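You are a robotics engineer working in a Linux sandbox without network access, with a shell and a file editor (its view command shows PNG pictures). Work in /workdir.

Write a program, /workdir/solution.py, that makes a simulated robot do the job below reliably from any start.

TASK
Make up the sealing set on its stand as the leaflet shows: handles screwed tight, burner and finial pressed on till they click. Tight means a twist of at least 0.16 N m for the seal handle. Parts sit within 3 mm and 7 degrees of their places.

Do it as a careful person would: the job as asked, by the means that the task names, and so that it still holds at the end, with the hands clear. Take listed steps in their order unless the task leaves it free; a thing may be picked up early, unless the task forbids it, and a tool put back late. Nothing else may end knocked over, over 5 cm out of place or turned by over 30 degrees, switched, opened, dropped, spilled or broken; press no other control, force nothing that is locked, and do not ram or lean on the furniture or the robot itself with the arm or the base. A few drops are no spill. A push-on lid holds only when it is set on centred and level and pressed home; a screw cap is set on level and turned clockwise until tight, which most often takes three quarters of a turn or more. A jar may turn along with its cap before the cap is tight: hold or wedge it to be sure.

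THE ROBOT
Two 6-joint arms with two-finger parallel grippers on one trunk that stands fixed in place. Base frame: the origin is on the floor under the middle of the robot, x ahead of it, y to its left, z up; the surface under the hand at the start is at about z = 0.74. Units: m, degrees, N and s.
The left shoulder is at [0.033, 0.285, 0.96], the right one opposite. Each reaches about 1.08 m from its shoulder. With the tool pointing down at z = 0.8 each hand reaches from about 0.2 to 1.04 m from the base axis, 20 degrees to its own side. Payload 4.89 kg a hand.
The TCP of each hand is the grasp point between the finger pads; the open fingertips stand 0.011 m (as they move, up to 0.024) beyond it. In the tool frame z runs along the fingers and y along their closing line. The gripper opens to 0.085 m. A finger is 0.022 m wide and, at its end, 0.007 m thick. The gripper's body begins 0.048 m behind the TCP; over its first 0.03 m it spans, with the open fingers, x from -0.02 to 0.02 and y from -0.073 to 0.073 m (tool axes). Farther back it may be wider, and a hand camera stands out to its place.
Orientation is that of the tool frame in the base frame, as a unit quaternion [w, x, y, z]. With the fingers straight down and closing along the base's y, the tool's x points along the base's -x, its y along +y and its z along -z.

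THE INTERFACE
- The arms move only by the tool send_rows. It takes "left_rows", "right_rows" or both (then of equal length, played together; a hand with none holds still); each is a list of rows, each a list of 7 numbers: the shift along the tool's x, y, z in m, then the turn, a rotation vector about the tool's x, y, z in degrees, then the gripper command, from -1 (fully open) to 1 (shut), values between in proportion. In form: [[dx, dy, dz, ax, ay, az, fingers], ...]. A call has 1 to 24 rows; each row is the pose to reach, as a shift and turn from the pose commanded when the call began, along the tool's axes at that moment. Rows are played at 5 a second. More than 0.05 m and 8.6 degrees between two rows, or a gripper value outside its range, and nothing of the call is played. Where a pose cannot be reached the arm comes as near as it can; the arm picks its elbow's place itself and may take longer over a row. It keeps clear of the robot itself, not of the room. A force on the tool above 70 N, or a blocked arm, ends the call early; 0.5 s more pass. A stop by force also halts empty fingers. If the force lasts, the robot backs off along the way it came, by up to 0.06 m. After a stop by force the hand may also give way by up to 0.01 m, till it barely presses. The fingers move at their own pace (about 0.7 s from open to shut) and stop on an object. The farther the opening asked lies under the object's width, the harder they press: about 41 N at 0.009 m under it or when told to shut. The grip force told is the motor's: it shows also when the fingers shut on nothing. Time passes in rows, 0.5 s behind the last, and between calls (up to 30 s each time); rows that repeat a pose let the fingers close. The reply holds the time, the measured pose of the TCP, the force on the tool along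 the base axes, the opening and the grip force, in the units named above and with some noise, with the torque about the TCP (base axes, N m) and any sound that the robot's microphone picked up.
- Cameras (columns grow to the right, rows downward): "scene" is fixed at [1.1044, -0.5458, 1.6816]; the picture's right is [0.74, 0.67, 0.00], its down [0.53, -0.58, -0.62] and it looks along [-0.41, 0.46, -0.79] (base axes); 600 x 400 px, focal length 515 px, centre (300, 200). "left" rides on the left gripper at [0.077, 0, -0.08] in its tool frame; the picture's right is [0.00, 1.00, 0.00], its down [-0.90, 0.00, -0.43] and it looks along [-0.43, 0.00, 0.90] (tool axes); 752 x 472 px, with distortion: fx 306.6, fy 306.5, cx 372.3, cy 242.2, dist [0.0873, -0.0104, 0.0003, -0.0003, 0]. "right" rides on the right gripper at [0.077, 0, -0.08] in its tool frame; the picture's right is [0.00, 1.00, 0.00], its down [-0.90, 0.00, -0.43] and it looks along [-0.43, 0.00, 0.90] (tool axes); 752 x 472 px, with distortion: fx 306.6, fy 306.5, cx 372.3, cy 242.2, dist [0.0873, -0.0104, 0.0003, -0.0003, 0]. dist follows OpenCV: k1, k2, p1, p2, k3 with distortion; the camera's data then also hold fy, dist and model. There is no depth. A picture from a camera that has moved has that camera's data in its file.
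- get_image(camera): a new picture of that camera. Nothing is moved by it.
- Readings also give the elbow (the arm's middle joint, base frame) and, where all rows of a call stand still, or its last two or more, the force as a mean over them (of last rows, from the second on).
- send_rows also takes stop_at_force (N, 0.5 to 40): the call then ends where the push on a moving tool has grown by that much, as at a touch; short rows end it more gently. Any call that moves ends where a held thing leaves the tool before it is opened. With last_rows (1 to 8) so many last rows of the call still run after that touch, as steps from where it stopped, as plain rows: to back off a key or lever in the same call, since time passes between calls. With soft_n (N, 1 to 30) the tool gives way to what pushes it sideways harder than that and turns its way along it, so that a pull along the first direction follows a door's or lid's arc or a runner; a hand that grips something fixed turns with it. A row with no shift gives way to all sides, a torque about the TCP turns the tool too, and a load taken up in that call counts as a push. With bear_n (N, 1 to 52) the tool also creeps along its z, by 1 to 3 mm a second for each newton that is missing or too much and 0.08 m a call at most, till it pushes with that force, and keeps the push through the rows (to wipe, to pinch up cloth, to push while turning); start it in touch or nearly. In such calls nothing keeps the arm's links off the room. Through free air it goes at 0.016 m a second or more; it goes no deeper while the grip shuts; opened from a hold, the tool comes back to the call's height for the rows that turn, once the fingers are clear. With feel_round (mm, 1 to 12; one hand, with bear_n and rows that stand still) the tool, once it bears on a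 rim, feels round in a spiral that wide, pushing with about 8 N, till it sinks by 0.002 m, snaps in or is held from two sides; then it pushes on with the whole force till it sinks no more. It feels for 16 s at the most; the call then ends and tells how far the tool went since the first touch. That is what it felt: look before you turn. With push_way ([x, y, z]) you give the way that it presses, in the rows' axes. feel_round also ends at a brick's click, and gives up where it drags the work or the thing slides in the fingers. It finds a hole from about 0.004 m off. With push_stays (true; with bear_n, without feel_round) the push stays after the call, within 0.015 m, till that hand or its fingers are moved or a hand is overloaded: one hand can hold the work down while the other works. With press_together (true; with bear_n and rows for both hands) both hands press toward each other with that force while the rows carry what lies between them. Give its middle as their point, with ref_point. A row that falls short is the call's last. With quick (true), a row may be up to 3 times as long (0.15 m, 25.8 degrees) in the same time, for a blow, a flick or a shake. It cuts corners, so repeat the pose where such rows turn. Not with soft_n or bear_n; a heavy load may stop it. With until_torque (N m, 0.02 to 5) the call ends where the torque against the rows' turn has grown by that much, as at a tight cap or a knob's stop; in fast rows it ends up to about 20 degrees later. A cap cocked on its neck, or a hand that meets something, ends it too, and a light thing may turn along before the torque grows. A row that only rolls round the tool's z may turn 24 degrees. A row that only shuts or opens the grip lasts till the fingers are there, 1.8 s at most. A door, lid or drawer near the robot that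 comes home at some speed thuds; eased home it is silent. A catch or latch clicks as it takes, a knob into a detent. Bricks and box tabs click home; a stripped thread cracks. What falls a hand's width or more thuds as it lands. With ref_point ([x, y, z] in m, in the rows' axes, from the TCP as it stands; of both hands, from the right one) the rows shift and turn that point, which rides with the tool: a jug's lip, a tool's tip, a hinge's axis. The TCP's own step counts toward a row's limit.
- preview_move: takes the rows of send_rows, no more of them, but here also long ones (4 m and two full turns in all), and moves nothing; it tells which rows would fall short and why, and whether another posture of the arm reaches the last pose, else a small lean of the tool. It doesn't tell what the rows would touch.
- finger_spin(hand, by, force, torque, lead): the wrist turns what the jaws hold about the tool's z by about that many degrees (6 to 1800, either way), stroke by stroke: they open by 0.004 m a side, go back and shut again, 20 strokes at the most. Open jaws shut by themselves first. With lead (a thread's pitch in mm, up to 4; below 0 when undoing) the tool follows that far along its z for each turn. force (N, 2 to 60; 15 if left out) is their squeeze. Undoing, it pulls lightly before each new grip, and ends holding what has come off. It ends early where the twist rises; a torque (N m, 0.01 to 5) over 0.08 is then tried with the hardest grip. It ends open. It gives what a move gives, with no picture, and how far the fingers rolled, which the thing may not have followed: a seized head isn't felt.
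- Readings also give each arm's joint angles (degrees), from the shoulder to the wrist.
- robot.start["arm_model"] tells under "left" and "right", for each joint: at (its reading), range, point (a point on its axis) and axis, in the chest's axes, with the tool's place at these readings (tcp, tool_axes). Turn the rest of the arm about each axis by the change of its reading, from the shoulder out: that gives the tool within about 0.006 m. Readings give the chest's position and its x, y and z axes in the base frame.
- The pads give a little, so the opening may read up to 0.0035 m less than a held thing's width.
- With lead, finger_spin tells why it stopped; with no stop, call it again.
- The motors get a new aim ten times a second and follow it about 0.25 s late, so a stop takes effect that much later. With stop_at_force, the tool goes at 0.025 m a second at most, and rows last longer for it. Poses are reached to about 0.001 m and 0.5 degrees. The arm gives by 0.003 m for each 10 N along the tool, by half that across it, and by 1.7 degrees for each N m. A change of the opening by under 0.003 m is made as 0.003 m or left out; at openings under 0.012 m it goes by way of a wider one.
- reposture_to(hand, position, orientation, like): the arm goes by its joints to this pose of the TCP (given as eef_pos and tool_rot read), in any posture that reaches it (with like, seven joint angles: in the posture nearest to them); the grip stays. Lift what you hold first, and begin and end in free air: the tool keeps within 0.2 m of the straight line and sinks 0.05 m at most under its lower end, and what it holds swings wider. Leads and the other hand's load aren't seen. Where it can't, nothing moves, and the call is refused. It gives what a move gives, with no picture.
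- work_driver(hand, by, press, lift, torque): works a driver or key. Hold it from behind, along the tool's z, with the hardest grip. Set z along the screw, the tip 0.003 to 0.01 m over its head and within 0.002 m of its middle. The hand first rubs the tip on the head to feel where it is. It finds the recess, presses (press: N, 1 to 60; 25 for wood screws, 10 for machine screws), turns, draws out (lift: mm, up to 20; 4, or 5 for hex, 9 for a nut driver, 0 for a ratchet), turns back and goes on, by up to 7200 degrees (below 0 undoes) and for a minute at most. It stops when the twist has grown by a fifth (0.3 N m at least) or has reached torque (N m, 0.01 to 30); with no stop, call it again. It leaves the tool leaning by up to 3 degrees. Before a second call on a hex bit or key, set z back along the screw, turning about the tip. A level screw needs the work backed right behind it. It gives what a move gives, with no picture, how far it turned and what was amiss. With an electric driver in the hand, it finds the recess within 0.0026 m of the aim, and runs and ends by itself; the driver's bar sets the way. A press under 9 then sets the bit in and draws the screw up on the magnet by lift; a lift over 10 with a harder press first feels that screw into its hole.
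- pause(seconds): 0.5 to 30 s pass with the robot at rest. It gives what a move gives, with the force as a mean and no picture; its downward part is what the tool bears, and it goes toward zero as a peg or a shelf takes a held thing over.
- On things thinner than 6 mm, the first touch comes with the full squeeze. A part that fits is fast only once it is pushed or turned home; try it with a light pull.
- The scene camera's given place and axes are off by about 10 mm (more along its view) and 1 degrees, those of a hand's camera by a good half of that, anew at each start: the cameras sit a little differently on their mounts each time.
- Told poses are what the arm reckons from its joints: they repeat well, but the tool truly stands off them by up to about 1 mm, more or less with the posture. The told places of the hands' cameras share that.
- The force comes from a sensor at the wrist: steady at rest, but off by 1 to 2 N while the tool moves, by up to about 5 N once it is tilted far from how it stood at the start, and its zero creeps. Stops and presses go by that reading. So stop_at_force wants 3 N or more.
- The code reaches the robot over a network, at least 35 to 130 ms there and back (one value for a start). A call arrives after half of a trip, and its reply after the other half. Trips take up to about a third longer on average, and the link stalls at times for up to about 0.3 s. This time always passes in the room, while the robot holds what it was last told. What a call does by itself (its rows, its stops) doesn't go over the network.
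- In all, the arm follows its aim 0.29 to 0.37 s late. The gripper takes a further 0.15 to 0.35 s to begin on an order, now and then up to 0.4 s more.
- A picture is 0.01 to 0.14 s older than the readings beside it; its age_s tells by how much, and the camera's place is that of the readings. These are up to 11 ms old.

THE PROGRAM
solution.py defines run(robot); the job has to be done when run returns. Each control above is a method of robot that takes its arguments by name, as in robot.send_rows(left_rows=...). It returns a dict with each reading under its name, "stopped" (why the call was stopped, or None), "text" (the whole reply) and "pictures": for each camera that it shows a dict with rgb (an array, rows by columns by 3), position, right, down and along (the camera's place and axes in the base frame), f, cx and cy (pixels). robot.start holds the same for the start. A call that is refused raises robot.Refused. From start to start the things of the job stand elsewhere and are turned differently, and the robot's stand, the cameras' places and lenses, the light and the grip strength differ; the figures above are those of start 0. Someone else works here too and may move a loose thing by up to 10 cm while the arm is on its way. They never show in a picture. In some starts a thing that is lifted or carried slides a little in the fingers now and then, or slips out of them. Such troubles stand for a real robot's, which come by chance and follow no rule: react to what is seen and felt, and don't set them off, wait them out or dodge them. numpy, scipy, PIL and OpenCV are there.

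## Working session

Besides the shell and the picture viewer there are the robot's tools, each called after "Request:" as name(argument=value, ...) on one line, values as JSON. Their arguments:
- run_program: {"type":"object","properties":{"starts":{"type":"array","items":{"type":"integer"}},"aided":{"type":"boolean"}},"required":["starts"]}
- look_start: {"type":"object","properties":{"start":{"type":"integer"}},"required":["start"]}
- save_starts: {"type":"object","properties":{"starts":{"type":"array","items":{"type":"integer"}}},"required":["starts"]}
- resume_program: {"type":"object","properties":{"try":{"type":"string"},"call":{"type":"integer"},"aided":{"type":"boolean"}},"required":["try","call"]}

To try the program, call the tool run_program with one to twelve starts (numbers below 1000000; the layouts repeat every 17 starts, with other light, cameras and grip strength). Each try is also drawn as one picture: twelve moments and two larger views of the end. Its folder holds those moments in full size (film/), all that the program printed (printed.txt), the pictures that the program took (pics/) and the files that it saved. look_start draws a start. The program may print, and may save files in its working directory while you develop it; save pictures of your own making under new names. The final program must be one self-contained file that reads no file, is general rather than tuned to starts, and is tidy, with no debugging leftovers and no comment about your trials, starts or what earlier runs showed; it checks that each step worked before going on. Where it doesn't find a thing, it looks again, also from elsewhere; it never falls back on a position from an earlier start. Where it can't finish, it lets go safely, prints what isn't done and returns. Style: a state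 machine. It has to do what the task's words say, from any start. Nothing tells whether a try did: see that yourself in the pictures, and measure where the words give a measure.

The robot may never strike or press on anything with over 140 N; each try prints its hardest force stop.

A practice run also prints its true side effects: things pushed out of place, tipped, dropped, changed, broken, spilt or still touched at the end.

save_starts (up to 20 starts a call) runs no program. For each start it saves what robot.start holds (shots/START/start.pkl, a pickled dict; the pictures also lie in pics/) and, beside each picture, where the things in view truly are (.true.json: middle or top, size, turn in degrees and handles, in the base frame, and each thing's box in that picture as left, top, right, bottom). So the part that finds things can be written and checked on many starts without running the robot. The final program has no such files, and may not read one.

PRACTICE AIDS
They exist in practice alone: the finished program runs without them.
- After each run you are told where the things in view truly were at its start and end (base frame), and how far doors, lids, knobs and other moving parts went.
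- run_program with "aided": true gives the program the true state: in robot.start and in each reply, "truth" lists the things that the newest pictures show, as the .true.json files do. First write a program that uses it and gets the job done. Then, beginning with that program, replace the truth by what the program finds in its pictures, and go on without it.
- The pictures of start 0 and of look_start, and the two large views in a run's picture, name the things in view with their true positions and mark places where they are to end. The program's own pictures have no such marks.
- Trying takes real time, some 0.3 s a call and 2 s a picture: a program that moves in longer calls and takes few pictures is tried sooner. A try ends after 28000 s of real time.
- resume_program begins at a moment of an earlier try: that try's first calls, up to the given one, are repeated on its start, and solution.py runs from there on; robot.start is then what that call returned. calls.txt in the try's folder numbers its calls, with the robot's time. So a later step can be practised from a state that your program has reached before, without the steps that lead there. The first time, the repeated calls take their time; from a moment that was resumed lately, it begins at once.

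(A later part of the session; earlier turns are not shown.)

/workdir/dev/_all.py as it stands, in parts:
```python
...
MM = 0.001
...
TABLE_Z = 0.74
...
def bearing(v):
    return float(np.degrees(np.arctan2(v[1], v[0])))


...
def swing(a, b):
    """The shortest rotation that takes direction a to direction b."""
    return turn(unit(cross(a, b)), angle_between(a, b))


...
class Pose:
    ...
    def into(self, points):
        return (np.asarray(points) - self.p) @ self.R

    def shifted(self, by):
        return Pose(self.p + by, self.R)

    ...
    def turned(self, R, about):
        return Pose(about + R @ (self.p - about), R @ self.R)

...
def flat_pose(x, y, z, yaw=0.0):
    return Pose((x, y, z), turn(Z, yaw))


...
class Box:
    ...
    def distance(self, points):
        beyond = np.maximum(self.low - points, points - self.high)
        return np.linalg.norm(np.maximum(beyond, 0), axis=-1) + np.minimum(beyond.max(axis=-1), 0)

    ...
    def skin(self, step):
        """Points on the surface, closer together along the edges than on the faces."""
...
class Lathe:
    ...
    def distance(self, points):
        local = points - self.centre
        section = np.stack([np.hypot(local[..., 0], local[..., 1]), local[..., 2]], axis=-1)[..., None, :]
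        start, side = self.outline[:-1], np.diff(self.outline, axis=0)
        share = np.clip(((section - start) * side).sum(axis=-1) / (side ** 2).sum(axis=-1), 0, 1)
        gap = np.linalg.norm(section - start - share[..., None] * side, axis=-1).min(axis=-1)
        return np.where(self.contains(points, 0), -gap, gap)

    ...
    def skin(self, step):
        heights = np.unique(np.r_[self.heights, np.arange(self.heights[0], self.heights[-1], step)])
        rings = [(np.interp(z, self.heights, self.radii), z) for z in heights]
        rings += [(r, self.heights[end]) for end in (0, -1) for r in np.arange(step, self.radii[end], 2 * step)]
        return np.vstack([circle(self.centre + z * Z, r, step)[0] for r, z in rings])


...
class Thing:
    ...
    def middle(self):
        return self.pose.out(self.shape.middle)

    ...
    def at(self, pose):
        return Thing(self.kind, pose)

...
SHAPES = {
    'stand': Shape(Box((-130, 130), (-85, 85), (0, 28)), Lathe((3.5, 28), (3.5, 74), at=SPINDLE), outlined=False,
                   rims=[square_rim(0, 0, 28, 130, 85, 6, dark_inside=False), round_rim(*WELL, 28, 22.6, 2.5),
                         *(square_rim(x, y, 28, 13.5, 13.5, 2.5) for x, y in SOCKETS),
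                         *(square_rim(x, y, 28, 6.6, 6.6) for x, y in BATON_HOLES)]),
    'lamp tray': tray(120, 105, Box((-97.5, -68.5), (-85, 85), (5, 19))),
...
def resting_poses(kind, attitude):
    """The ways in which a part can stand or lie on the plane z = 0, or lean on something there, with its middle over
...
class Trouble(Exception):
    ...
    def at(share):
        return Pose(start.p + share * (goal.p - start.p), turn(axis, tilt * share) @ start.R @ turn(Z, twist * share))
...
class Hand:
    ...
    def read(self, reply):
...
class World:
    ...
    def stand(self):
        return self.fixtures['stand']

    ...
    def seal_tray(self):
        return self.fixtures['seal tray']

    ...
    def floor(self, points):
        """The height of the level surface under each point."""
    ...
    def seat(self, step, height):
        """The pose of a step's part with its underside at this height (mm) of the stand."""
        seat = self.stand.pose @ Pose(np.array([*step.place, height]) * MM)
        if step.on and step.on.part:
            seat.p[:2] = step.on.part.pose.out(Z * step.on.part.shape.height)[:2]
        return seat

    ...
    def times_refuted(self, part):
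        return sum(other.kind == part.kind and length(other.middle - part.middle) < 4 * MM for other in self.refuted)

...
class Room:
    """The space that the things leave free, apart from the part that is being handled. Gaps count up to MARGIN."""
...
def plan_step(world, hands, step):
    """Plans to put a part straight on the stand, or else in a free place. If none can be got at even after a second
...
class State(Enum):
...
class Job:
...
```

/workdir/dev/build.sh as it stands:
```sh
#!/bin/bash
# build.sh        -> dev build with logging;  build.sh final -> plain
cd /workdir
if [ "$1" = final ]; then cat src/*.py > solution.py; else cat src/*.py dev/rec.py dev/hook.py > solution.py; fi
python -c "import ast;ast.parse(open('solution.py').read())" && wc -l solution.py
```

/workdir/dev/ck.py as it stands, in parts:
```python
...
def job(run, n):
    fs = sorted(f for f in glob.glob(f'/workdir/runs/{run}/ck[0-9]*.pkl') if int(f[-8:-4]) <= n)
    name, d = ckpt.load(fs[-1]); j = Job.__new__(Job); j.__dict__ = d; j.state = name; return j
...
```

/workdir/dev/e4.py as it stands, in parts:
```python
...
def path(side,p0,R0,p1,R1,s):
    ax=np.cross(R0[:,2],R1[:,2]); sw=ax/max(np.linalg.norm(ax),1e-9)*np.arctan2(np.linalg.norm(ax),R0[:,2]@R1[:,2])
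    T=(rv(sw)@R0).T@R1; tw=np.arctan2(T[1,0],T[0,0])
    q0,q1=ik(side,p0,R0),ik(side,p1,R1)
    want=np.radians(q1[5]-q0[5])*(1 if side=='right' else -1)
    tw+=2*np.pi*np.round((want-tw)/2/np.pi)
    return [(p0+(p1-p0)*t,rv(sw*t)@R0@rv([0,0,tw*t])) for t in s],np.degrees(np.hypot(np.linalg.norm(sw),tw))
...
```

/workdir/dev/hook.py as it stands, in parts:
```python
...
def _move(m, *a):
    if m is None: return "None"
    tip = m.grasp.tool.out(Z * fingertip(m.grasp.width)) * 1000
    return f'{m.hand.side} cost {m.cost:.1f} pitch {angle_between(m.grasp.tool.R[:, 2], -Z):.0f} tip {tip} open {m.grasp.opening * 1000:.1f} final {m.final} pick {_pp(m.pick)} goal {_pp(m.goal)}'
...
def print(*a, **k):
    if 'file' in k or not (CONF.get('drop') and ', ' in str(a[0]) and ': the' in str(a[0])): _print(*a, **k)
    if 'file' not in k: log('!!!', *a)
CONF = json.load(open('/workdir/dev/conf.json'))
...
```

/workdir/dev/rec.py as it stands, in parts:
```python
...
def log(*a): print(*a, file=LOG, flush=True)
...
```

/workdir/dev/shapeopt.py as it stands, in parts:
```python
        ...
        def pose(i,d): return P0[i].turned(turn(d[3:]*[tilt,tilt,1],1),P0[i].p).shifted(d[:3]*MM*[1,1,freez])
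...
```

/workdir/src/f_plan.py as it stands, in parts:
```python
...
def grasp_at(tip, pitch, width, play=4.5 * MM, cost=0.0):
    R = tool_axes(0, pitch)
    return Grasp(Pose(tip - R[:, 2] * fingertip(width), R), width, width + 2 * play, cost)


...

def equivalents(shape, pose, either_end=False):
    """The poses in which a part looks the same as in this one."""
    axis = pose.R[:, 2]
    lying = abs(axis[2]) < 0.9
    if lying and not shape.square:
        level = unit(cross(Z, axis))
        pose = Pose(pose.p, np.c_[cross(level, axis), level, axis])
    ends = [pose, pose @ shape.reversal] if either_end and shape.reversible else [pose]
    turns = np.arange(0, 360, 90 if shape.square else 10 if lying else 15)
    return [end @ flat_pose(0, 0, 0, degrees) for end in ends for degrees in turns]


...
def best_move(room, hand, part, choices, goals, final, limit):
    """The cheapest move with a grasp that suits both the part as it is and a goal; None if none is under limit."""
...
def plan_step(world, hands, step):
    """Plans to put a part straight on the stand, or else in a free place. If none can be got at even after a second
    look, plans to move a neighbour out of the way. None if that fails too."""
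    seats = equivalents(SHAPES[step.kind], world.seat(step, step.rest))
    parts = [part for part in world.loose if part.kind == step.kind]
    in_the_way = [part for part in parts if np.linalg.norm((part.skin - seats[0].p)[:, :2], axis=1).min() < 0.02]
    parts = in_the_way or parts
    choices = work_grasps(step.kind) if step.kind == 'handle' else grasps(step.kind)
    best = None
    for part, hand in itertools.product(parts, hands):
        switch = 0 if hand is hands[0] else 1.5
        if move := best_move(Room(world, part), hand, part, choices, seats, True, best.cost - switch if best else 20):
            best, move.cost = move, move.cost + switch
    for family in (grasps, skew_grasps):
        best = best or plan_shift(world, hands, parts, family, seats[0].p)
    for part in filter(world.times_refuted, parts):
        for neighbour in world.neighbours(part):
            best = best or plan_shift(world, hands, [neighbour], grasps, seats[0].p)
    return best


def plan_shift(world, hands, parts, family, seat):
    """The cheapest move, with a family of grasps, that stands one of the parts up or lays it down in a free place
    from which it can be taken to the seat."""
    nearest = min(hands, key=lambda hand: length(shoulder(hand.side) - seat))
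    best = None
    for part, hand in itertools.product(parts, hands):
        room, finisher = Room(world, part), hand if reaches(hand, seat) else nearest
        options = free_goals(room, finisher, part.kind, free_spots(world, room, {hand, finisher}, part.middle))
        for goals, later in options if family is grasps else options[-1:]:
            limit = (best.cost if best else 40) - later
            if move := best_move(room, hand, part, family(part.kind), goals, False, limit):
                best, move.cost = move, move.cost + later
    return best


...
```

```bash
cd /workdir && cat dev/ck.py | head -30; nproc; cat > dev/t_lay.py <<'EOF'
"""statistics of the 17 layouts from the first checkpoint after the survey"""
from ck import *
import glob,re,os
runs={}
for d in sorted(glob.glob('/workdir/runs/02[1-8]_start*')):
    s=int(d.split('start')[-1]); cks=sorted(glob.glob(d+'/ck0*.pkl'))
    if len(cks)>3: runs[s%17]=(os.path.basename(d),int(cks[1][-8:-4]))
if __name__=='__main__':
  print(sorted(runs))
  for L,(r,n) in sorted(runs.items()):
    W=job(r,n).world
    f=lambda t:f'({t.pose.p[0]*1e3:.0f},{t.pose.p[1]*1e3:.0f},{bearing(t.pose.R[:,0]):.0f})'
    row=[]
    for p in W.loose:
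        tray=W.seal_tray if p.kind in('die','ferrule','handle') else W.fixtures['lamp tray']
        loc=tray.pose.into(p.middle)*1e3
        gw=min(b.distance(tray.pose.into(p.skin)).min() for b in tray.shape.pieces[:4])*1e3
        go=min(o.distance(p.skin).min() for o in W.loose if o is not p)*1e3
        gs=W.stand.distance(p.skin).min()*1e3
        nominal={'die':[(66,y) for y in(-60,0,60)],'ferrule':[(0,y) for y in(-60,0,60)],'handle':[(-68,y) for y in(-60,0,60)]}.get(p.kind,[(x,y) for x in(-8,70) for y in(-60,0,10,60)]+[(-83,y) for y in(-63,-21,21,63)])
        if min(np.hypot(loc[0]-x,loc[1]-y) for x,y in nominal)>7 or p.tilt>5:
            row.append(f'{p.kind[:7]}({loc[0]:.0f},{loc[1]:.0f}){"L" if 30<p.tilt<150 else ""} w{gw:.0f} o{go:.0f}'+(f' s{gs:.0f}' if gs<40 else ''))
    print(L,len(W.loose),f(W.stand),f(W.seal_tray),f(W.fixtures['lamp tray']),' | '.join(row))
EOF
cd dev && python t_lay.py
```

```text
"""loads a checkpoint and views of a run with the current src"""
import sys; sys.path.insert(0,'/workdir/dev')
import lib, ckpt
from lib import *
ckpt.NS = lib.__dict__
class J: pass
def job(run, n):
    fs = sorted(f for f in glob.glob(f'/workdir/runs/{run}/ck[0-9]*.pkl') if int(f[-8:-4]) <= n)
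    name, d = ckpt.load(fs[-1]); j = Job.__new__(Job); j.__dict__ = d; j.state = name; return j
def view(run, n, j=None):
    j = j or job(run, n + 12)
    C = {h.side: h.camera for h in j.hands}; C['scene'] = Camera()
    return loadview(f'/workdir/runs/{run}/v{n:04d}.pkl', C)
def label(im, s): cv2.putText(im, str(s), (4, 18), 0, .6, (255, 0, 255), 2); return im
2
[0, 1, 2, 3, 4, 5, 6, 7, 8, 9, 10, 11, 12, 13, 14, 15, 16]
0 19 (759,-35,-167) (722,-292,-2) (717,242,-5) green s(75,69) w11 o57 | lamp(-27,-58) w21 o29 | finial(101,160) w46 o65 | ferrule(-16,8) w77 o31 | ferrule(20,46) w39 o23 | handle(-84,59)L w3 o16 | burner(11,5) w84 o40
1 19 (676,-92,1) (677,-369,2) (654,166,1) red spo(81,135) w9 o25 | lamp(6,-64) w16 o37 | finial(136,139) w28 o25 | handle(-106,117)L w5 o42
2 19 (723,-43,73) (667,-301,-13) (776,222,-13) ferrule(-22,4) w74 o26 | lamp(-23,-72) w8 o28 | finial(52,142) w28 o84 | handle(-82,60)L w2 o17 | burner(-38,-12) w66 o27
3 19 (750,-46,75) (672,-295,-14) (787,211,-13) green s(45,62) w18 o26 | ferrule(-6,24) w62 o37 | ferrule(14,78) w8 o37 | die(78,48) w10 o18 | finial(106,91) w1 o38
4 19 (717,-109,78) (673,-365,-10) (757,164,-10) green s(112,141) w15 o56 | finial(90,58) w17 o56 | ferrule(25,72) w14 o17 | handle(-61,81)L w1 o42 s35 | burner(-0,18) w71 o24
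5 19 (807,-44,-163) (821,-290,11) (710,232,11) green s(135,162) w38 o75 | ferrule(-23,71) w15 o26 | die(79,66) w13 o39 | handle(-90,-10)L w1 o15 | burner(-76,-150) w33 o69 | finial(105,62) w2 o75
6 19 (762,-38,83) (702,-293,-11) (795,233,-11) green s(129,146) w21 o82 | finial(47,69) w23 o41 | die(45,72) w6 o13 | handle(-68,82)L w1 o26 s32 | die(89,79) w4 o13
7 19 (734,39,90) (752,-221,1) (728,314,2) finial(62,146) w32 o94 | ferrule(-7,27) w59 o18 | ferrule(16,75) w11 o7 | handle(-36,73)L w6 o7
8 19 (770,259,21) (779,-14,15) (633,500,15) green s(131,147) w22 o61 | burner(-104,-149) w31 o69 | handle(89,117)L w4 o34 | finial(105,60) w2 o61
9 19 (793,134,-2) (799,-93,11) (692,430,10) finial(127,147) w34 o121 | handle(-46,67)L w6 o2
10 19 (695,-81,83) (663,-344,-6) (718,194,-8) red spo(69,70) w10 o19 | finial(77,143) w29 o43 | ferrule(115,119) w9 o48 s23 | lamp(-22,-73) w6 o34 | ferrule(23,30) w56 o25 | burner(-42,5) w62 o24 | handle(-31,56)L w9 o22
11 19 (742,-44,24) (687,-295,0) (678,239,-0) red spo(69,125) w-1 o39 | finial(134,148) w37 o39 | handle(-58,50)L w11 o13 | handle(-42,-4)L w31 o2 | burner(-1,6) w83 o31
12 19 (746,-20,81) (705,-282,-9) (763,237,-6) green s(100,174) w48 o64 | ferrule(123,120) w14 o71 s30 | ferrule(1,84) w1 o25 | finial(154,97) w25 o64 | die(47,56) w25 o25 | handle(-20,-11)L w51 o9 | die(-77,-20) w15 o9 | burner(-41,18) w63 o23
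13 19 (741,-71,93) (749,-338,4) (692,187,5) green s(95,157) w31 o35 | finial(148,120) w23 o35 | ferrule(-21,47) w39 o19 | die(21,45) w37 o19
14 19 (746,-68,90) (747,-333,0) (734,202,0) red spo(146,67) w5 o56 | ferrule(-114,112) w3 o49 s26 | finial(104,147) w33 o60 | die(4,53) w28 o29 | burner(-39,14) w65 o26
15 19 (806,-39,7) (761,-340,3) (724,193,3) finial(102,149) w35 o114 | ferrule(-3,-21) w65 o18 | ferrule(55,69) w17 o45 | handle(27,160)L w25 o52 s15 | die(-73,118) w0 o31
16 19 (708,91,-169) (751,-178,12) (632,343,12) red spo(48,161) w35 o43 | ferrule(115,118) w9 o24 | ferrule(-6,80) w6 o42 | finial(121,148) w35 o43 | die(-29,144) w26 o42 s26 | lamp(-10,-132) w5 o71 s23 | die(67,141) w23 o24 s28 | handle(-86,56)L w6 o15 | burner(-37,19) w67 o27
```

```bash
cd /workdir && cat > dev/t_syn.py <<'EOF'
"""t_syn.py first last : planner through all steps on synthetic scatters (ideal execution)"""
from t_lay import *
import time
NOM={'die':[(66,y) for y in(-60,0,60)],'ferrule':[(0,y) for y in(-60,0,60)],'handle':[(-68,y) for y in(-60,0,60)],
     'lamp':[(-8,-60)],'burner':[(-8,0)],'snuffer':[(-8,60)],'green spool':[(68,10)],'red spool':[(68,-60)],'finial':[(68,65)]}
def make(seed):
    rng=np.random.default_rng(seed); j=job(*runs[seed%17]); W=j.world; W.shunned=[]; W.refuted=[]
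    W.loose=[p for p in W.loose if p.kind.endswith('baton')]; todo=[]
    for kind,places in NOM.items():
        tray=W.seal_tray if kind in('die','ferrule','handle') else W.fixtures['lamp tray']
        for k,(x,y) in enumerate(places):
            pr={'die':(0,.3,.6),'ferrule':(0,.55,.85),'handle':(0,.15,.9),'lamp':(.35,),'burner':(.7,),'snuffer':(.1,),'green spool':(.7,),'red spool':(.2,),'finial':(1,)}[kind][k]
            if rng.uniform()<pr: todo.append((kind,tray))
            else: W.loose.append(Thing(kind,tray.pose@flat_pose(x*MM,y*MM,5*MM)))
    for kind,tray in todo:
        box=((-115,125),(-25,160)) if tray is W.seal_tray else ((45,155),(55,175)) if kind in('finial','green spool','red spool','snuffer') else ((-105,15),(-150,20))
        for _ in range(2000):
            rest=resting_poses(kind,'lying' if kind=='handle' else 'standing')[0]
            p=Thing(kind,tray.pose@flat_pose(rng.uniform(*box[0])*MM,rng.uniform(*box[1])*MM,0,rng.uniform(0,360))@rest)
            p.pose=p.pose.shifted(Z*(W.floor(p.middle[None])[0]-TABLE_Z))
            if p.skin[:,2].min()>.75: continue
            if min(f.distance(p.skin).min() for f in W.fixtures.values())<1*MM or W.stand.distance(p.skin).min()<12*MM: continue
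            if all(o.distance(p.skin).min()>(2 if 'handle' in(kind,o.kind) else 9)*MM for o in W.loose): break
        W.loose.append(p)
    return j
def through(j):
    W=j.world; row=[]
    for st in W.steps:
        for n in range(8):
            m=plan_step(W,j.hands,st)
            if m is None:
                ps=[p for p in W.loose if p.kind==st.kind]
                if any(W.times_refuted(p) for p in ps):
                    tray=W.seal_tray if st.kind in('die','ferrule','handle') else W.fixtures['lamp tray']
                    row.append(f'FAIL {st.name} {np.round(tray.pose.into(ps[0].middle)*1e3)}'); break
                W.refuted+=[p.at(p.pose) for p in ps]; continue
            if m.hand is not j.hands[0]: j.hands.reverse()
            p=m.part; p.pose=m.goal
            if m.final: break
            row.append(f'{st.name}:{p.kind[:3]}{"L" if p.tilt>45 else "S"}{m.cost:.0f}')
            if p.tilt<45: p.pose = p.pose.turned(swing(p.axis, Z), min(p.skin, key=lambda point: point[2]))
        else: row.append(f'FAIL-LOOP {st.name}')
        p=m.part if m and m.final else next(p for p in W.loose if p.kind==st.kind)
        W.loose.remove(p); p.pose=W.seat(st,st.home); st.part=p; st.done=True
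    return row
if __name__=='__main__':
    for seed in range(int(sys.argv[1]),int(sys.argv[2])):
        t=time.process_time(); print(seed,*through(make(seed)),f'{time.process_time()-t:.0f}s',flush=True)
EOF
cd dev && (OMP_NUM_THREADS=1 OPENBLAS_NUM_THREADS=1 python t_syn.py 0 70 > syn0.txt 2>&1 & OMP_NUM_THREADS=1 OPENBLAS_NUM_THREADS=1 python t_syn.py 70 140 > syn1.txt 2>&1; wait); cat syn0.txt syn1.txt | grep -c .; grep -h FAIL syn0.txt syn1.txt
```

```text
Still running in the background as job /tmp/bash_jobs.1000/960f339f577f (pid 10268).
```

```bash
cd /workdir/dev && cat syn0.txt syn1.txt | cut -c1-150
```

```text
0 handle 3:hanL14 handle 3:hanS10 45s
1 handle 3:hanL13 handle 3:hanS10 79s
2 handle 2:hanL13 handle 2:hanS10 handle 3:hanL13 handle 3:hanS10 159s
3 handle 3:hanL14 handle 3:hanS10 84s
4 handle 3:hanS11 36s
5 handle 2:hanS11 handle 3:hanS11 104s
6 handle 3:hanL21 handle 3:hanS10 59s
70 ferrule 3:hanS14 handle 3:hanL13 handle 3:hanS10 159s
71 handle 3:hanL14 handle 3:hanS10 88s
72 handle 2:hanS11 handle 3:hanS13 71s
73 handle 3:hanL14 handle 3:hanS10 100s
74 ferrule 3:hanS1 ferrule 3:hanS1 142s
```

```bash
sleep 575; cd /workdir/dev; cat syn0.txt syn1.txt | grep -c .; grep -h FAIL syn0.txt syn1.txt
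```

```text
53
```

```bash
sleep 575; cd /workdir/dev; cat syn0.txt syn1.txt | grep -c .
```

```text
69
```

```bash
sleep 575; cd /workdir/dev; cat syn0.txt syn1.txt | grep -c .; grep -h FAIL syn0.txt syn1.txt
```

```text
86
34 FAIL ferrule 3 [90. 83. 11.] handle 3:hanL14 handle 3:hanS10 119s
```

```bash
cd /workdir && cp -r src dev/src_028 && python - <<'EOF'
p='src/f_plan.py'; s=open(p).read()
def rep(a,b):
    global s
    assert s.count(a)==1,a
    s=s.replace(a,b)
rep('''def equivalents(shape, pose, either_end=False):''','''def shallow_grasps(kind):
    """The way to take a standing part by its very top, where walls keep the fingers from going deeper."""
    _, top, width, _ = SHAPES[kind].grips[0]
    return [grasp_at(Z * (top - 2.7) * MM, 0, width * MM)]


def equivalents(shape, pose, either_end=False):''')
rep('''look, plans to move a neighbour out of the way. None if that fails too."""''','''look, plans to move a neighbour out of the way, or to lift the part out by its top. None if that fails too."""''')
rep('''[neighbour], grasps, seats[0].p)
''','''[neighbour], grasps, seats[0].p)
        best = best or plan_shift(world, hands, [part], shallow_grasps, seats[0].p)
''')
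rep('''in options if family is grasps else options[-1:]:''','''in options[-1:] if family is skew_grasps else options:''')
open(p,'w').write(s)
EOF
cat >> dev/hook.py <<'EOF'

if CONF.get('corner'):
    _C = {'n': 0}
    def _plan(self, _f=Job.plan):
        W = self.world
        if self.step.name == 'ferrule 1' and _C['n'] < 2:
            side = (1, -1)[_C['n']]; _C['n'] += 1; r = 10.45 + CONF['corner']
            goal = W.seal_tray.pose @ flat_pose((106 - r) * MM, side * (96 - r) * MM, 5 * MM)
            for p in [p for p in W.loose if p.kind == 'ferrule' and W.seal_tray.pose.into(p.middle)[0] < .08]:
                for h in self.hands:
                    if m := best_move(Room(W, p), h, p, shallow_grasps('ferrule'), equivalents(p.shape, goal), False, 40):
                        log('   FORCED CORNER', _move(m)); self.move = m; p.pose = m.pick
                        return State.APPROACH
        return _f(self)
    Job.plan = _plan
EOF
cd dev && OMP_NUM_THREADS=1 timeout 560 python t_syn.py 34 35; cat syn0.txt syn1.txt | grep -c .; grep -h FAIL syn0.txt syn1.txt
```

```text
34 ferrule 3:ferS4 handle 3:hanL14 handle 3:hanS10 142s
92
34 FAIL ferrule 3 [90. 83. 11.] handle 3:hanL14 handle 3:hanS10 119s
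```

```bash
cd /workdir && echo '{"corner": 2, "until": "handle 1", "cap": 900}' > dev/conf.json && dev/build.sh && python -c "print([s%17 for s in (1003,1004,1005,1014)])"
```

```text
2425 solution.py
[0, 1, 2, 11]
```

Request:
run_program(starts=[1003,1004,1005,1014])

```text
start 1003: the program ran to its end; ended at 313 s after 168 calls; force stops 0; side effects: none; picture: runs/029_start1003/film.png
truly, at the start (base frame, m): sealing stand middle [0.759, -0.035, 0.777], turned -167.0 degrees; seal die middle [0.786, -0.354, 0.769], turned 94.0 degrees; seal ferrule middle [0.72, -0.352, 0.751], turned 88.0 degrees; seal die middle [0.788, -0.294, 0.769], turned 83.0 degrees; seal ferrule middle [0.706, -0.282, 0.751], turned -107.0 degrees; seal die middle [0.79, -0.234, 0.769], turned 91.0 degrees; seal ferrule middle [0.744, -0.245, 0.751], turned -104.0 degrees; spirit lamp middle [0.685, 0.187, 0.769], turned 176.0 degrees; lamp snuffer middle [0.711, 0.305, 0.758], turned 85.0 degrees; ribbon spool middle [0.798, 0.304, 0.753], turned -4.0 degrees; ribbon spool middle [0.778, 0.176, 0.753], turned 85.0 degrees; wax baton middle [0.64, 0.312, 0.79], turned 85.0 degrees; wax baton middle [0.633, 0.229, 0.79], turned 85.0 degrees; wax baton middle [0.629, 0.187, 0.79], turned 85.0 degrees; wax baton middle [0.637, 0.271, 0.79], turned 85.0 degrees; seal handle middle [0.652, -0.349, 0.779], turned 88.0 degrees
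truly, at the end (base frame, m): sealing stand middle [0.759, -0.035, 0.777], turned -167.0 degrees; seal die middle [0.804, -0.071, 0.778], turned 103.0 degrees; seal ferrule middle [0.745, -0.084, 0.786], turned -143.0 degrees; seal die middle [0.864, -0.056, 0.778], turned -166.0 degrees; seal ferrule middle [0.865, -0.057, 0.786], turned -100.0 degrees; seal die middle [0.744, -0.084, 0.778], turned 103.0 degrees; seal ferrule middle [0.804, -0.071, 0.786], turned -101.0 degrees; spirit lamp middle [0.685, 0.187, 0.769], turned 176.0 degrees; lamp snuffer middle [0.711, 0.305, 0.758], turned 85.0 degrees; ribbon spool middle [0.798, 0.304, 0.753], turned -4.0 degrees; ribbon spool middle [0.778, 0.176, 0.753], turned 85.0 degrees; wax baton middle [0.64, 0.312, 0.79], turned 85.0 degrees; wax baton middle [0.633, 0.229, 0.79], turned 85.0 degrees; wax baton middle [0.629, 0.187, 0.79], turned 85.0 degrees; wax baton middle [0.637, 0.271, 0.79], turned 85.0 degrees; seal handle middle [0.652, -0.349, 0.779], turned 88.0 degrees
die 1, INSERT: the part has slipped out
ferrule 1, GRASP: the fingers shut to 0 mm, not on the part
ferrule 1, CARRY: the right arm was stopped on its way
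time 312.5 calls 168

start 1004: the program ran to its end; ended at 474 s after 208 calls; force stops 0; side effects: none; picture: runs/029_start1004/film.png
truly, at the start (base frame, m): sealing stand middle [0.677, -0.092, 0.777], turned 0.0 degrees; seal die middle [0.745, -0.428, 0.769], turned 97.0 degrees; seal ferrule middle [0.679, -0.429, 0.751], turned 91.0 degrees; seal die middle [0.743, -0.368, 0.769], turned 86.0 degrees; seal ferrule middle [0.677, -0.369, 0.751], turned 91.0 degrees; seal die middle [0.742, -0.308, 0.769], turned 94.0 degrees; seal ferrule middle [0.676, -0.309, 0.751], turned 91.0 degrees; spirit lamp middle [0.663, 0.102, 0.769], turned 93.0 degrees; lamp snuffer middle [0.642, 0.227, 0.758], turned 91.0 degrees; ribbon spool middle [0.721, 0.176, 0.753], turned 91.0 degrees; ribbon spool middle [0.734, 0.303, 0.748], turned 25.0 degrees; wax baton middle [0.571, 0.227, 0.79], turned 91.0 degrees; wax baton middle [0.573, 0.143, 0.79], turned 91.0 degrees; wax baton middle [0.574, 0.101, 0.79], turned 91.0 degrees; wax baton middle [0.572, 0.185, 0.79], turned 91.0 degrees; seal handle middle [0.611, -0.431, 0.779], turned 91.0 degrees
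truly, at the end (base frame, m): sealing stand middle [0.677, -0.092, 0.777], turned 0.0 degrees; seal die middle [0.641, -0.047, 0.778], turned -179.0 degrees; seal ferrule middle [0.579, -0.048, 0.786], turned 145.0 degrees; seal die middle [0.579, -0.048, 0.778], turned 91.0 degrees; seal ferrule middle [0.642, -0.047, 0.786], turned 129.0 degrees; seal die middle [0.703, -0.047, 0.778], turned 91.0 degrees; seal ferrule middle [0.703, -0.047, 0.786], turned 118.0 degrees; spirit lamp middle [0.663, 0.102, 0.769], turned 93.0 degrees; lamp snuffer middle [0.642, 0.227, 0.758], turned 91.0 degrees; ribbon spool middle [0.721, 0.176, 0.753], turned 91.0 degrees; ribbon spool middle [0.734, 0.303, 0.748], turned 25.0 degrees; wax baton middle [0.571, 0.227, 0.79], turned 91.0 degrees; wax baton middle [0.573, 0.143, 0.79], turned 91.0 degrees; wax baton middle [0.574, 0.101, 0.79], turned 91.0 degrees; wax baton middle [0.572, 0.185, 0.79], turned 91.0 degrees; seal handle middle [0.611, -0.431, 0.779], turned 91.0 degrees
die 2, CARRY: the right arm was stopped on its way
die 2, CARRY: the right arm was stopped on its way
ferrule 2, PLAN: no part can be got at
time 474.0 calls 208

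start 1005: the program ran to its end; ended at 342 s after 176 calls; force stops 0; side effects: none; picture: runs/029_start1005/film.png
truly, at the start (base frame, m): sealing stand middle [0.723, -0.044, 0.777], turned 73.0 degrees; seal die middle [0.718, -0.375, 0.769], turned 83.0 degrees; seal ferrule middle [0.654, -0.36, 0.751], turned 77.0 degrees; seal die middle [0.731, -0.317, 0.769], turned 72.0 degrees; seal ferrule middle [0.646, -0.293, 0.751], turned -13.0 degrees; seal die middle [0.745, -0.258, 0.769], turned 80.0 degrees; seal ferrule middle [0.68, -0.243, 0.751], turned 77.0 degrees; spirit lamp middle [0.738, 0.157, 0.769], turned -43.0 degrees; lamp snuffer middle [0.778, 0.285, 0.758], turned 77.0 degrees; ribbon spool middle [0.843, 0.216, 0.753], turned 77.0 degrees; ribbon spool middle [0.827, 0.149, 0.753], turned 77.0 degrees; wax baton middle [0.709, 0.302, 0.79], turned 77.0 degrees; wax baton middle [0.691, 0.22, 0.79], turned 77.0 degrees; wax baton middle [0.681, 0.179, 0.79], turned 77.0 degrees; wax baton middle [0.7, 0.261, 0.79], turned 77.0 degrees; seal handle middle [0.587, -0.345, 0.779], turned 77.0 degrees
truly, at the end (base frame, m): sealing stand middle [0.723, -0.044, 0.777], turned 73.0 degrees; seal die middle [0.688, -0.005, 0.778], turned 73.0 degrees; seal ferrule middle [0.689, -0.005, 0.786], turned 95.0 degrees; seal die middle [0.67, -0.065, 0.778], turned 73.0 degrees; seal ferrule middle [0.652, -0.124, 0.786], turned -12.0 degrees; seal die middle [0.652, -0.124, 0.778], turned 163.0 degrees; seal ferrule middle [0.67, -0.066, 0.786], turned 80.0 degrees; spirit lamp middle [0.738, 0.157, 0.769], turned -43.0 degrees; lamp snuffer middle [0.778, 0.285, 0.758], turned 77.0 degrees; ribbon spool middle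 [0.843, 0.216, 0.753], turned 77.0 degrees; ribbon spool middle [0.827, 0.149, 0.753], turned 77.0 degrees; wax baton middle [0.709, 0.302, 0.79], turned 77.0 degrees; wax baton middle [0.691, 0.22, 0.79], turned 77.0 degrees; wax baton middle [0.681, 0.179, 0.79], turned 77.0 degrees; wax baton middle [0.7, 0.261, 0.79], turned 77.0 degrees; seal handle middle [0.587, -0.345, 0.779], turned 77.0 degrees
die 1, GRASP: the right arm was stopped on its way
ferrule 1, GRASP: the fingers shut to 0 mm, not on the part
ferrule 1, GRASP: the fingers shut to 0 mm, not on the part
ferrule 3, GRASP: the fingers shut to 0 mm, not on the part
time 341.6 calls 176

start 1014: the program ran to its end; ended at 411 s after 175 calls; force stops 0; side effects: none; picture: runs/029_start1014/film.png
truly, at the start (base frame, m): sealing stand middle [0.741, -0.044, 0.777], turned 24.0 degrees; seal die middle [0.753, -0.356, 0.769], turned 96.0 degrees; seal ferrule middle [0.687, -0.356, 0.751], turned 90.0 degrees; seal die middle [0.753, -0.296, 0.769], turned 85.0 degrees; seal ferrule middle [0.687, -0.296, 0.751], turned 90.0 degrees; seal die middle [0.753, -0.236, 0.769], turned 93.0 degrees; seal ferrule middle [0.687, -0.236, 0.751], turned 90.0 degrees; spirit lamp middle [0.666, 0.181, 0.769], turned 90.0 degrees; lamp snuffer middle [0.666, 0.301, 0.758], turned 90.0 degrees; ribbon spool middle [0.744, 0.248, 0.753], turned 90.0 degrees; ribbon spool middle [0.747, 0.364, 0.748], turned 24.0 degrees; wax baton middle [0.595, 0.302, 0.79], turned 90.0 degrees; wax baton middle [0.595, 0.218, 0.79], turned 90.0 degrees; wax baton middle [0.595, 0.176, 0.79], turned 90.0 degrees; wax baton middle [0.595, 0.26, 0.79], turned 90.0 degrees; seal handle middle [0.619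, -0.356, 0.779], turned 90.0 degrees
truly, at the end (base frame, m): sealing stand middle [0.741, -0.044, 0.777], turned 24.0 degrees; seal die middle [0.747, 0.007, 0.778], turned 114.0 degrees; seal ferrule middle [0.748, 0.007, 0.786], turned 114.0 degrees; seal die middle [0.69, -0.018, 0.778], turned 114.0 degrees; seal ferrule middle [0.691, -0.018, 0.786], turned 153.0 degrees; seal die middle [0.634, -0.043, 0.778], turned 114.0 degrees; seal ferrule middle [0.634, -0.043, 0.786], turned 114.0 degrees; spirit lamp middle [0.666, 0.181, 0.769], turned 90.0 degrees; lamp snuffer middle [0.666, 0.301, 0.758], turned 90.0 degrees; ribbon spool middle [0.744, 0.248, 0.753], turned 90.0 degrees; ribbon spool middle [0.747, 0.364, 0.748], turned 24.0 degrees; wax baton middle [0.595, 0.302, 0.79], turned 90.0 degrees; wax baton middle [0.595, 0.218, 0.79], turned 90.0 degrees; wax baton middle [0.595, 0.176, 0.79], turned 90.0 degrees; wax baton middle [0.595, 0.26, 0.79], turned 90.0 degrees; seal handle middle [0.619, -0.356, 0.779], turned 90.0 degrees
ferrule 2, PLAN: no part can be got at
time 410.4 calls 175
```

```bash
cd /workdir && echo '{}' > dev/conf.json; for r in 1003 1004 1005 1014; do echo "--- $r"; awk '/PLAN \[ferrule 1\]/{f=1} f' runs/029_start$r/log.txt | awk '/== GRASP/{g=4} /plan_step|FORCED|!!!|^ +ferrule \[/{print} g>0{g--; if(g<2)print}' | cut -c1-165; done; cat dev/syn0.txt dev/syn1.txt | grep -c .; grep -h FAIL dev/syn0.txt dev/syn1.txt
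```

```text
--- 1003
   FORCED CORNER right cost 4.5 pitch 0 tip [0.  0.  9.3] open 30.0 final False pick [ 719.84 -351.81  745.  ] tilt 0.0 az 0 yaw 0.0 goal [ 818.8  -212.29  745.  ] t
#103 t=201.0 send_r r 13 {'stop_at_force': 5} p=[ 719.1 -351.6  779.2] F=[0.1, 0.2, 0.1] T=[-0.04, 0.0, 0.0] w=30.0/0.1
#104 t=202.3 send_r r 1 {} p=[ 719.5 -351.5  780.5] F=[-1.5, 0.3, 4.5] T=[0.07, -0.03, -0.01] w=0.0/40.9
!!! ferrule 1, GRASP: the fingers shut to 0 mm, not on the part
   FORCED CORNER right cost 4.6 pitch 0 tip [0.  0.  9.3] open 30.0 final False pick [ 719.5  -353.45  745.  ] tilt 0.0 az 0 yaw -45.0 goal [ 812.  -379.2  745. ] ti
#117 t=223.1 send_r r 13 {'stop_at_force': 5} p=[ 719.5 -353.2  778.4] F=[0.0, -0.2, 0.0] T=[0.06, 0.01, 0.0] w=29.6/0.1
#118 t=224.7 send_r r 1 {} p=[ 719.5 -353.2  778.7] F=[0.0, 0.1, 0.9] T=[0.01, 0.0, 0.0] w=20.8/50.8
!!! ferrule 1, CARRY: the right arm was stopped on its way
       ferrule [ 786.15 -369.48  745.  ] tilt 0.0 az 0 yaw 0.0
   plan_step 2.4s: right cost 4.6 pitch 0 tip [0. 0. 4.] open 30.0 final True pick [ 706.24 -282.32  745.  ] tilt 0.0 az 0 yaw 0.0 goal [864.49 -56.79 779.61] tilt 0
#133 t=253.0 send_r r 14 {'stop_at_force': 5} p=[ 706.4 -282.2  773.6] F=[0.1, -0.3, 0.1] T=[0.06, 0.01, 0.01] w=30.0/0.1
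#134 t=254.3 send_r r 1 {} p=[ 706.4 -282.3  773.7] F=[0.2, -0.3, 0.7] T=[0.03, 0.01, 0.01] w=19.6/50.5
   plan_step 2.1s: right cost 4.6 pitch 0 tip [0. 0. 4.] open 30.0 final True pick [ 743.67 -245.88  745.  ] tilt 0.0 az 0 yaw 0.0 goal [804.28 -71.11 779.74] tilt 0
#146 t=276.5 send_r r 14 {'stop_at_force': 5} p=[ 743.8 -245.8  773.9] F=[0.4, -0.3, -0.1] T=[0.0, 0.05, 0.0] w=30.4/0.2
#147 t=278.1 send_r r 1 {} p=[ 743.8 -245.8  773.8] F=[0.3, 0.1, -0.2] T=[-0.04, 0.05, -0.01] w=19.6/50.7
   plan_step 1.2s: right cost 4.9 pitch 0 tip [0. 0. 4.] open 30.0 final True pick [ 786.15 -369.48  745.  ] tilt 0.0 az 0 yaw -90.0 goal [744.   -84.85 779.76] tilt
#159 t=299.0 send_r r 14 {'stop_at_force': 5} p=[ 786.5 -369.6  773.1] F=[0.5, -0.3, 0.2] T=[0.07, 0.07, -0.01] w=30.4/0.1
#160 t=300.5 send_r r 1 {} p=[ 786.4 -369.5  773. ] F=[0.3, -0.4, 0.1] T=[0.08, 0.05, -0.03] w=19.6/50.9
!!! time 312.5 calls 168
--- 1004
   FORCED CORNER right cost 4.4 pitch 0 tip [0.  0.  9.3] open 30.0 final False pick [ 675.8  -309.27  745.  ] tilt 0.0 az 0 yaw 0.0 goal [ 767.35 -283.02  745.  ] t
#117 t=228.5 send_r r 12 {'stop_at_force': 5} p=[ 676.1 -308.9  778.8] F=[0.5, -0.4, 0.7] T=[0.07, 0.07, 0.01] w=30.4/0.1
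#118 t=230.1 send_r r 1 {} p=[ 676.  -308.9  779. ] F=[0.3, -0.3, 1.4] T=[0.07, 0.03, 0.01] w=20.8/41.6
   FORCED CORNER right cost 4.4 pitch 0 tip [0.  0.  9.3] open 30.0 final False pick [ 677.77 -368.86  745.  ] tilt 0.0 az 0 yaw -15.0 goal [ 772.58 -450.04  745.  ]
#129 t=247.5 send_r r 13 {'stop_at_force': 5} p=[ 677.7 -369.2  778.5] F=[0.4, -1.2, -0.7] T=[0.17, 0.06, 0.0] w=30.4/0.2
#130 t=249.0 send_r r 1 {} p=[ 677.7 -369.3  778.5] F=[0.6, -1.7, -0.5] T=[0.22, 0.09, 0.0] w=19.6/42.3
   plan_step 10.1s: right cost 4.6 pitch 0 tip [0. 0. 4.] open 30.0 final True pick [ 679.   -428.92  745.  ] tilt 0.0 az 0 yaw -15.0 goal [578.71 -48.64 779.95] til
#141 t=276.7 send_r r 14 {'stop_at_force': 5} p=[ 678.5 -429.2  773. ] F=[1.5, -0.8, -0.8] T=[0.12, 0.2, 0.01] w=30.4/0.1
#142 t=278.2 send_r r 1 {} p=[ 678.5 -429.2  773. ] F=[1.5, -0.5, -0.7] T=[0.06, 0.2, 0.01] w=19.6/41.8
   plan_step 49.2s: None
!!! ferrule 2, PLAN: no part can be got at
       ferrule [ 773.15 -450.42  745.  ] tilt 0.0 az 0 yaw 0.0
       ferrule [ 765.68 -283.99  745.  ] tilt 0.0 az 0 yaw 0.0
   plan_step 46.9s: right cost 4.4 pitch 0 tip [0.  0.  9.3] open 30.0 final False pick [ 773.15 -450.42  745.  ] tilt 0.0 az 0 yaw -15.0 goal [ 697.39 -331.32  745.
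#162 t=370.2 send_r r 13 {'stop_at_force': 5} p=[ 773.3 -450.5  778.9] F=[1.0, -0.6, -0.7] T=[0.08, 0.12, 0.0] w=30.0/0.1
#163 t=371.6 send_r r 1 {} p=[ 773.3 -450.5  778.8] F=[1.5, -0.6, -0.4] T=[0.09, 0.2, 0.0] w=19.6/41.6
   plan_step 2.0s: right cost 4.6 pitch 0 tip [0. 0. 4.] open 30.0 final True pick [ 697.39 -331.32  745.  ] tilt 0.0 az 0 yaw 0.0 goal [640.92 -46.76 779.72] tilt 0
#174 t=391.2 send_r r 14 {'stop_at_force': 5} p=[ 697.6 -331.6  773.5] F=[0.8, -0.1, -0.8] T=[0.02, 0.09, 0.0] w=30.4/0.0
#175 t=392.9 send_r r 1 {} p=[ 697.5 -331.6  773.6] F=[1.0, 0.0, -0.5] T=[0.0, 0.12, -0.01] w=19.2/41.5
   plan_step 24.7s: right cost 4.4 pitch 0 tip [0.  0.  9.3] open 30.0 final False pick [ 765.68 -283.99  745.  ] tilt 0.0 az 0 yaw 0.0 goal [477.47   8.   740.  ] t
#187 t=437.2 send_r r 12 {'stop_at_force': 5} p=[ 767.2 -282.9  778.2] F=[0.8, -0.3, -0.5] T=[0.05, 0.1, 0.0] w=30.4/0.1
#188 t=438.8 send_r r 1 {} p=[ 767.2 -282.9  778.2] F=[1.1, -0.8, -0.8] T=[0.12, 0.15, 0.0] w=20.8/42.0
   plan_step 1.6s: right cost 4.6 pitch 0 tip [0. 0. 4.] open 30.0 final True pick [477.47   8.   740.  ] tilt 0.0 az 0 yaw 30.0 goal [702.97 -46.39 780.  ] tilt 0.0
#199 t=460.0 send_r r 15 {'stop_at_force': 5} p=[476.8   8.6 768.6] F=[-0.1, 0.0, -0.6] T=[0.02, -0.01, 0.02] w=29.6/0.1
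#200 t=461.3 send_r r 1 {} p=[476.8   8.6 768.5] F=[0.1, -0.6, -0.5] T=[0.1, 0.01, 0.02] w=20.8/42.0
!!! time 474.0 calls 208
--- 1005
   FORCED CORNER right cost 4.4 pitch 0 tip [0.  0.  9.3] open 30.0 final False pick [ 680.62 -243.25  745.  ] tilt 0.0 az 0 yaw 0.0 goal [ 777.04 -241.69  745.  ] t
#99 t=203.0 send_r r 13 {'stop_at_force': 5} p=[ 680.7 -243.1  778.5] F=[-0.2, 0.3, 0.1] T=[-0.06, -0.02, 0.01] w=30.4/0.0
#100 t=204.6 send_r r 1 {} p=[ 680.4 -243.1  780.5] F=[-0.9, 0.2, 5.5] T=[-0.05, 0.09, 0.01] w=0.0/38.6
!!! ferrule 1, GRASP: the fingers shut to 0 mm, not on the part
   FORCED CORNER right cost 4.6 pitch 0 tip [0.  0.  9.3] open 30.0 final False pick [ 680.38 -240.35  745.  ] tilt 0.0 az 0 yaw 45.0 goal [ 739.19 -404.46  745.  ] 
#113 t=226.3 send_r r 13 {'stop_at_force': 5} p=[ 680.9 -240.4  778.6] F=[-0.2, 0.1, 0.1] T=[-0.02, -0.01, 0.04] w=29.7/0.0
#114 t=228.2 send_r r 1 {} p=[ 681.  -240.3  780.6] F=[-0.1, 0.4, 0.6] T=[-0.09, -0.04, 0.01] w=0.0/39.8 stopped in row 1 (right hand): the held thing left the tool;
!!! ferrule 1, GRASP: the fingers shut to 0 mm, not on the part
       ferrule [ 694.18 -252.61  745.  ] tilt 0.0 az 0 yaw 0.0
   plan_step 2.7s: right cost 4.6 pitch 0 tip [0. 0. 4.] open 30.0 final True pick [ 646.23 -292.96  745.  ] tilt 0.0 az 0 yaw 0.0 goal [ 652.15 -124.28  779.58] til
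#127 t=253.9 send_r r 14 {'stop_at_force': 5} p=[ 647.5 -293.1  773.7] F=[0.1, 0.5, 0.0] T=[-0.08, 0.02, 0.02] w=29.9/0.0
#128 t=255.3 send_r r 1 {} p=[ 647.5 -293.1  773.7] F=[0.0, 0.5, 0.3] T=[-0.07, 0.01, 0.02] w=20.5/49.1
   plan_step 2.2s: right cost 4.6 pitch 0 tip [0. 0. 4.] open 30.0 final True pick [ 694.18 -252.61  745.  ] tilt 0.0 az 0 yaw 0.0 goal [669.95 -65.46 779.58] tilt 0
#140 t=277.3 send_r r 14 {'stop_at_force': 5} p=[ 694.2 -252.   773.4] F=[-0.2, -0.1, 0.3] T=[0.01, -0.05, 0.0] w=30.4/0.0
#141 t=278.7 send_r r 1 {} p=[ 694.1 -252.1  773.3] F=[-0.3, -0.3, -0.1] T=[0.05, -0.05, 0.01] w=19.1/48.8
   plan_step 1.8s: right cost 4.6 pitch 0 tip [0. 0. 4.] open 30.0 final True pick [ 653.81 -360.41  745.  ] tilt 0.0 az 0 yaw 0.0 goal [688.05  -5.57 779.51] tilt 0
#153 t=301.0 send_r r 14 {'stop_at_force': 5} p=[ 653.6 -359.9  773. ] F=[-0.1, 0.4, 0.1] T=[-0.09, 0.01, 0.0] w=30.4/0.2
#154 t=302.6 send_r r 1 {} p=[ 653.6 -359.9  773. ] F=[0.2, 0.5, 0.2] T=[-0.1, 0.05, 0.0] w=0.0/34.9
!!! ferrule 3, GRASP: the fingers shut to 0 mm, not on the part
       ferrule [ 728.76 -347.88  745.  ] tilt 0.0 az 0 yaw 0.0
   plan_step 1.7s: right cost 4.6 pitch 0 tip [0. 0. 4.] open 30.0 final True pick [ 728.76 -347.88  745.  ] tilt 0.0 az 0 yaw 0.0 goal [688.05  -5.57 779.51] tilt 0
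#167 t=327.4 send_r r 14 {'stop_at_force': 5} p=[ 729.  -347.7  773.4] F=[0.0, 0.3, 0.3] T=[-0.05, 0.01, 0.0] w=29.9/0.1
#168 t=329.0 send_r r 1 {} p=[ 728.9 -347.7  773.3] F=[-0.3, 0.2, 0.3] T=[-0.05, -0.01, 0.01] w=20.5/48.4
!!! time 341.6 calls 176
--- 1014
   FORCED CORNER right cost 4.5 pitch 0 tip [0.  0.  9.3] open 30.0 final False pick [ 687.38 -355.71  745.  ] tilt 0.0 az 0 yaw 0.0 goal [ 780.89 -212.32  745.  ] t
#85 t=164.8 send_r r 12 {'stop_at_force': 5} p=[ 687.8 -356.   778.4] F=[-0.4, -0.1, 0.5] T=[0.02, -0.05, 0.01] w=30.4/0.1
#86 t=166.2 send_r r 1 {} p=[ 687.9 -356.1  778.5] F=[-0.2, -0.5, 0.5] T=[0.03, -0.03, 0.01] w=20.7/41.7
   FORCED CORNER right cost 7.9 pitch 0 tip [0.  0.  9.3] open 30.0 final False pick [ 687.48 -295.6   745.  ] tilt 0.0 az 0 yaw -15.0 goal [ 780.41 -379.42  745.  ]
#97 t=183.9 send_r r 13 {'stop_at_force': 5} p=[ 687.6 -296.2  778.6] F=[-0.1, -0.1, 0.4] T=[0.0, 0.0, 0.02] w=29.6/0.0
#98 t=185.2 send_r r 1 {} p=[ 687.5 -296.2  778.6] F=[-0.6, -0.5, 0.0] T=[0.04, -0.05, 0.02] w=19.9/42.1
   plan_step 10.4s: right cost 4.6 pitch 0 tip [0. 0. 4.] open 30.0 final True pick [ 687.76 -235.94  745.  ] tilt 0.0 az 0 yaw 0.0 goal [633.82 -44.06 780.  ] tilt 
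#109 t=214.1 send_r r 14 {'stop_at_force': 5} p=[ 687.2 -235.4  773.3] F=[-0.2, -0.2, -0.1] T=[0.02, -0.02, 0.01] w=30.4/0.0
#110 t=215.4 send_r r 1 {} p=[ 687.2 -235.4  773.2] F=[-0.6, -0.1, -0.1] T=[0.03, -0.08, 0.01] w=20.7/42.2
   plan_step 47.1s: None
!!! ferrule 2, PLAN: no part can be got at
       ferrule [ 779.82 -379.8   745.  ] tilt 0.0 az 0 yaw 0.0
       ferrule [ 781.15 -211.69  745.  ] tilt 0.0 az 0 yaw 0.0
   plan_step 51.7s: right cost 4.5 pitch 0 tip [0.  0.  9.3] open 30.0 final False pick [ 779.82 -379.8   745.  ] tilt 0.0 az 0 yaw -15.0 goal [581.53  55.5  740.  ]
#130 t=305.9 send_r r 13 {'stop_at_force': 5} p=[ 780.  -379.7  778.7] F=[-0.4, -0.5, 0.4] T=[0.05, -0.04, 0.01] w=30.4/0.0
#131 t=307.4 send_r r 1 {} p=[ 780.  -379.7  779.1] F=[-0.4, -0.4, 1.2] T=[0.05, -0.04, 0.02] w=20.7/41.9
   plan_step 1.9s: right cost 4.6 pitch 0 tip [0. 0. 4.] open 30.0 final True pick [581.53  55.5  740.  ] tilt 0.0 az 0 yaw 30.0 goal [690.49 -18.55 779.77] tilt 0.0
#142 t=329.1 send_r r 15 {'stop_at_force': 5} p=[581.6  55.8 768.5] F=[0.0, -0.7, -0.2] T=[0.1, 0.0, 0.02] w=30.0/0.0
#143 t=330.6 send_r r 1 {} p=[581.7  55.9 768.4] F=[-0.1, -0.1, 0.0] T=[0.0, -0.03, 0.01] w=20.7/41.6
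   plan_step 25.9s: right cost 4.4 pitch 0 tip [0.  0.  9.3] open 30.0 final False pick [ 781.15 -211.69  745.  ] tilt 0.0 az 0 yaw 0.0 goal [581.63  55.59 740.  ] t
#155 t=375.8 send_r r 12 {'stop_at_force': 5} p=[ 781.5 -212.4  778.3] F=[-0.3, -0.6, 0.1] T=[0.07, -0.05, 0.02] w=29.6/0.1
#156 t=377.4 send_r r 1 {} p=[ 781.6 -212.3  778.5] F=[0.0, -0.5, 0.3] T=[0.11, 0.02, 0.01] w=20.7/41.6
   plan_step 1.6s: right cost 4.6 pitch 0 tip [0. 0. 4.] open 30.0 final True pick [581.63  55.59 740.  ] tilt 0.0 az 0 yaw 30.0 goal [747.15   6.92 780.06] tilt 0.0
#167 t=398.4 send_r r 1 {} p=[581.9  55.4 768. ] F=[-0.1, -0.3, 0.3] T=[0.03, 0.0, 0.01] w=20.7/41.2
#168 t=400.1 send_r r 5 q p=[581.7  55.5 788.2] F=[-0.3, -0.6, -0.5] T=[0.09, -0.05, 0.0] w=20.7/41.8
!!! time 410.4 calls 175
118
34 FAIL ferrule 3 [90. 83. 11.] handle 3:hanL14 handle 3:hanS10 119s
118 ferrule 3:hanL14 FAIL ferrule 3 [93. 76. 11.] handle 3:hanS10 184s
```

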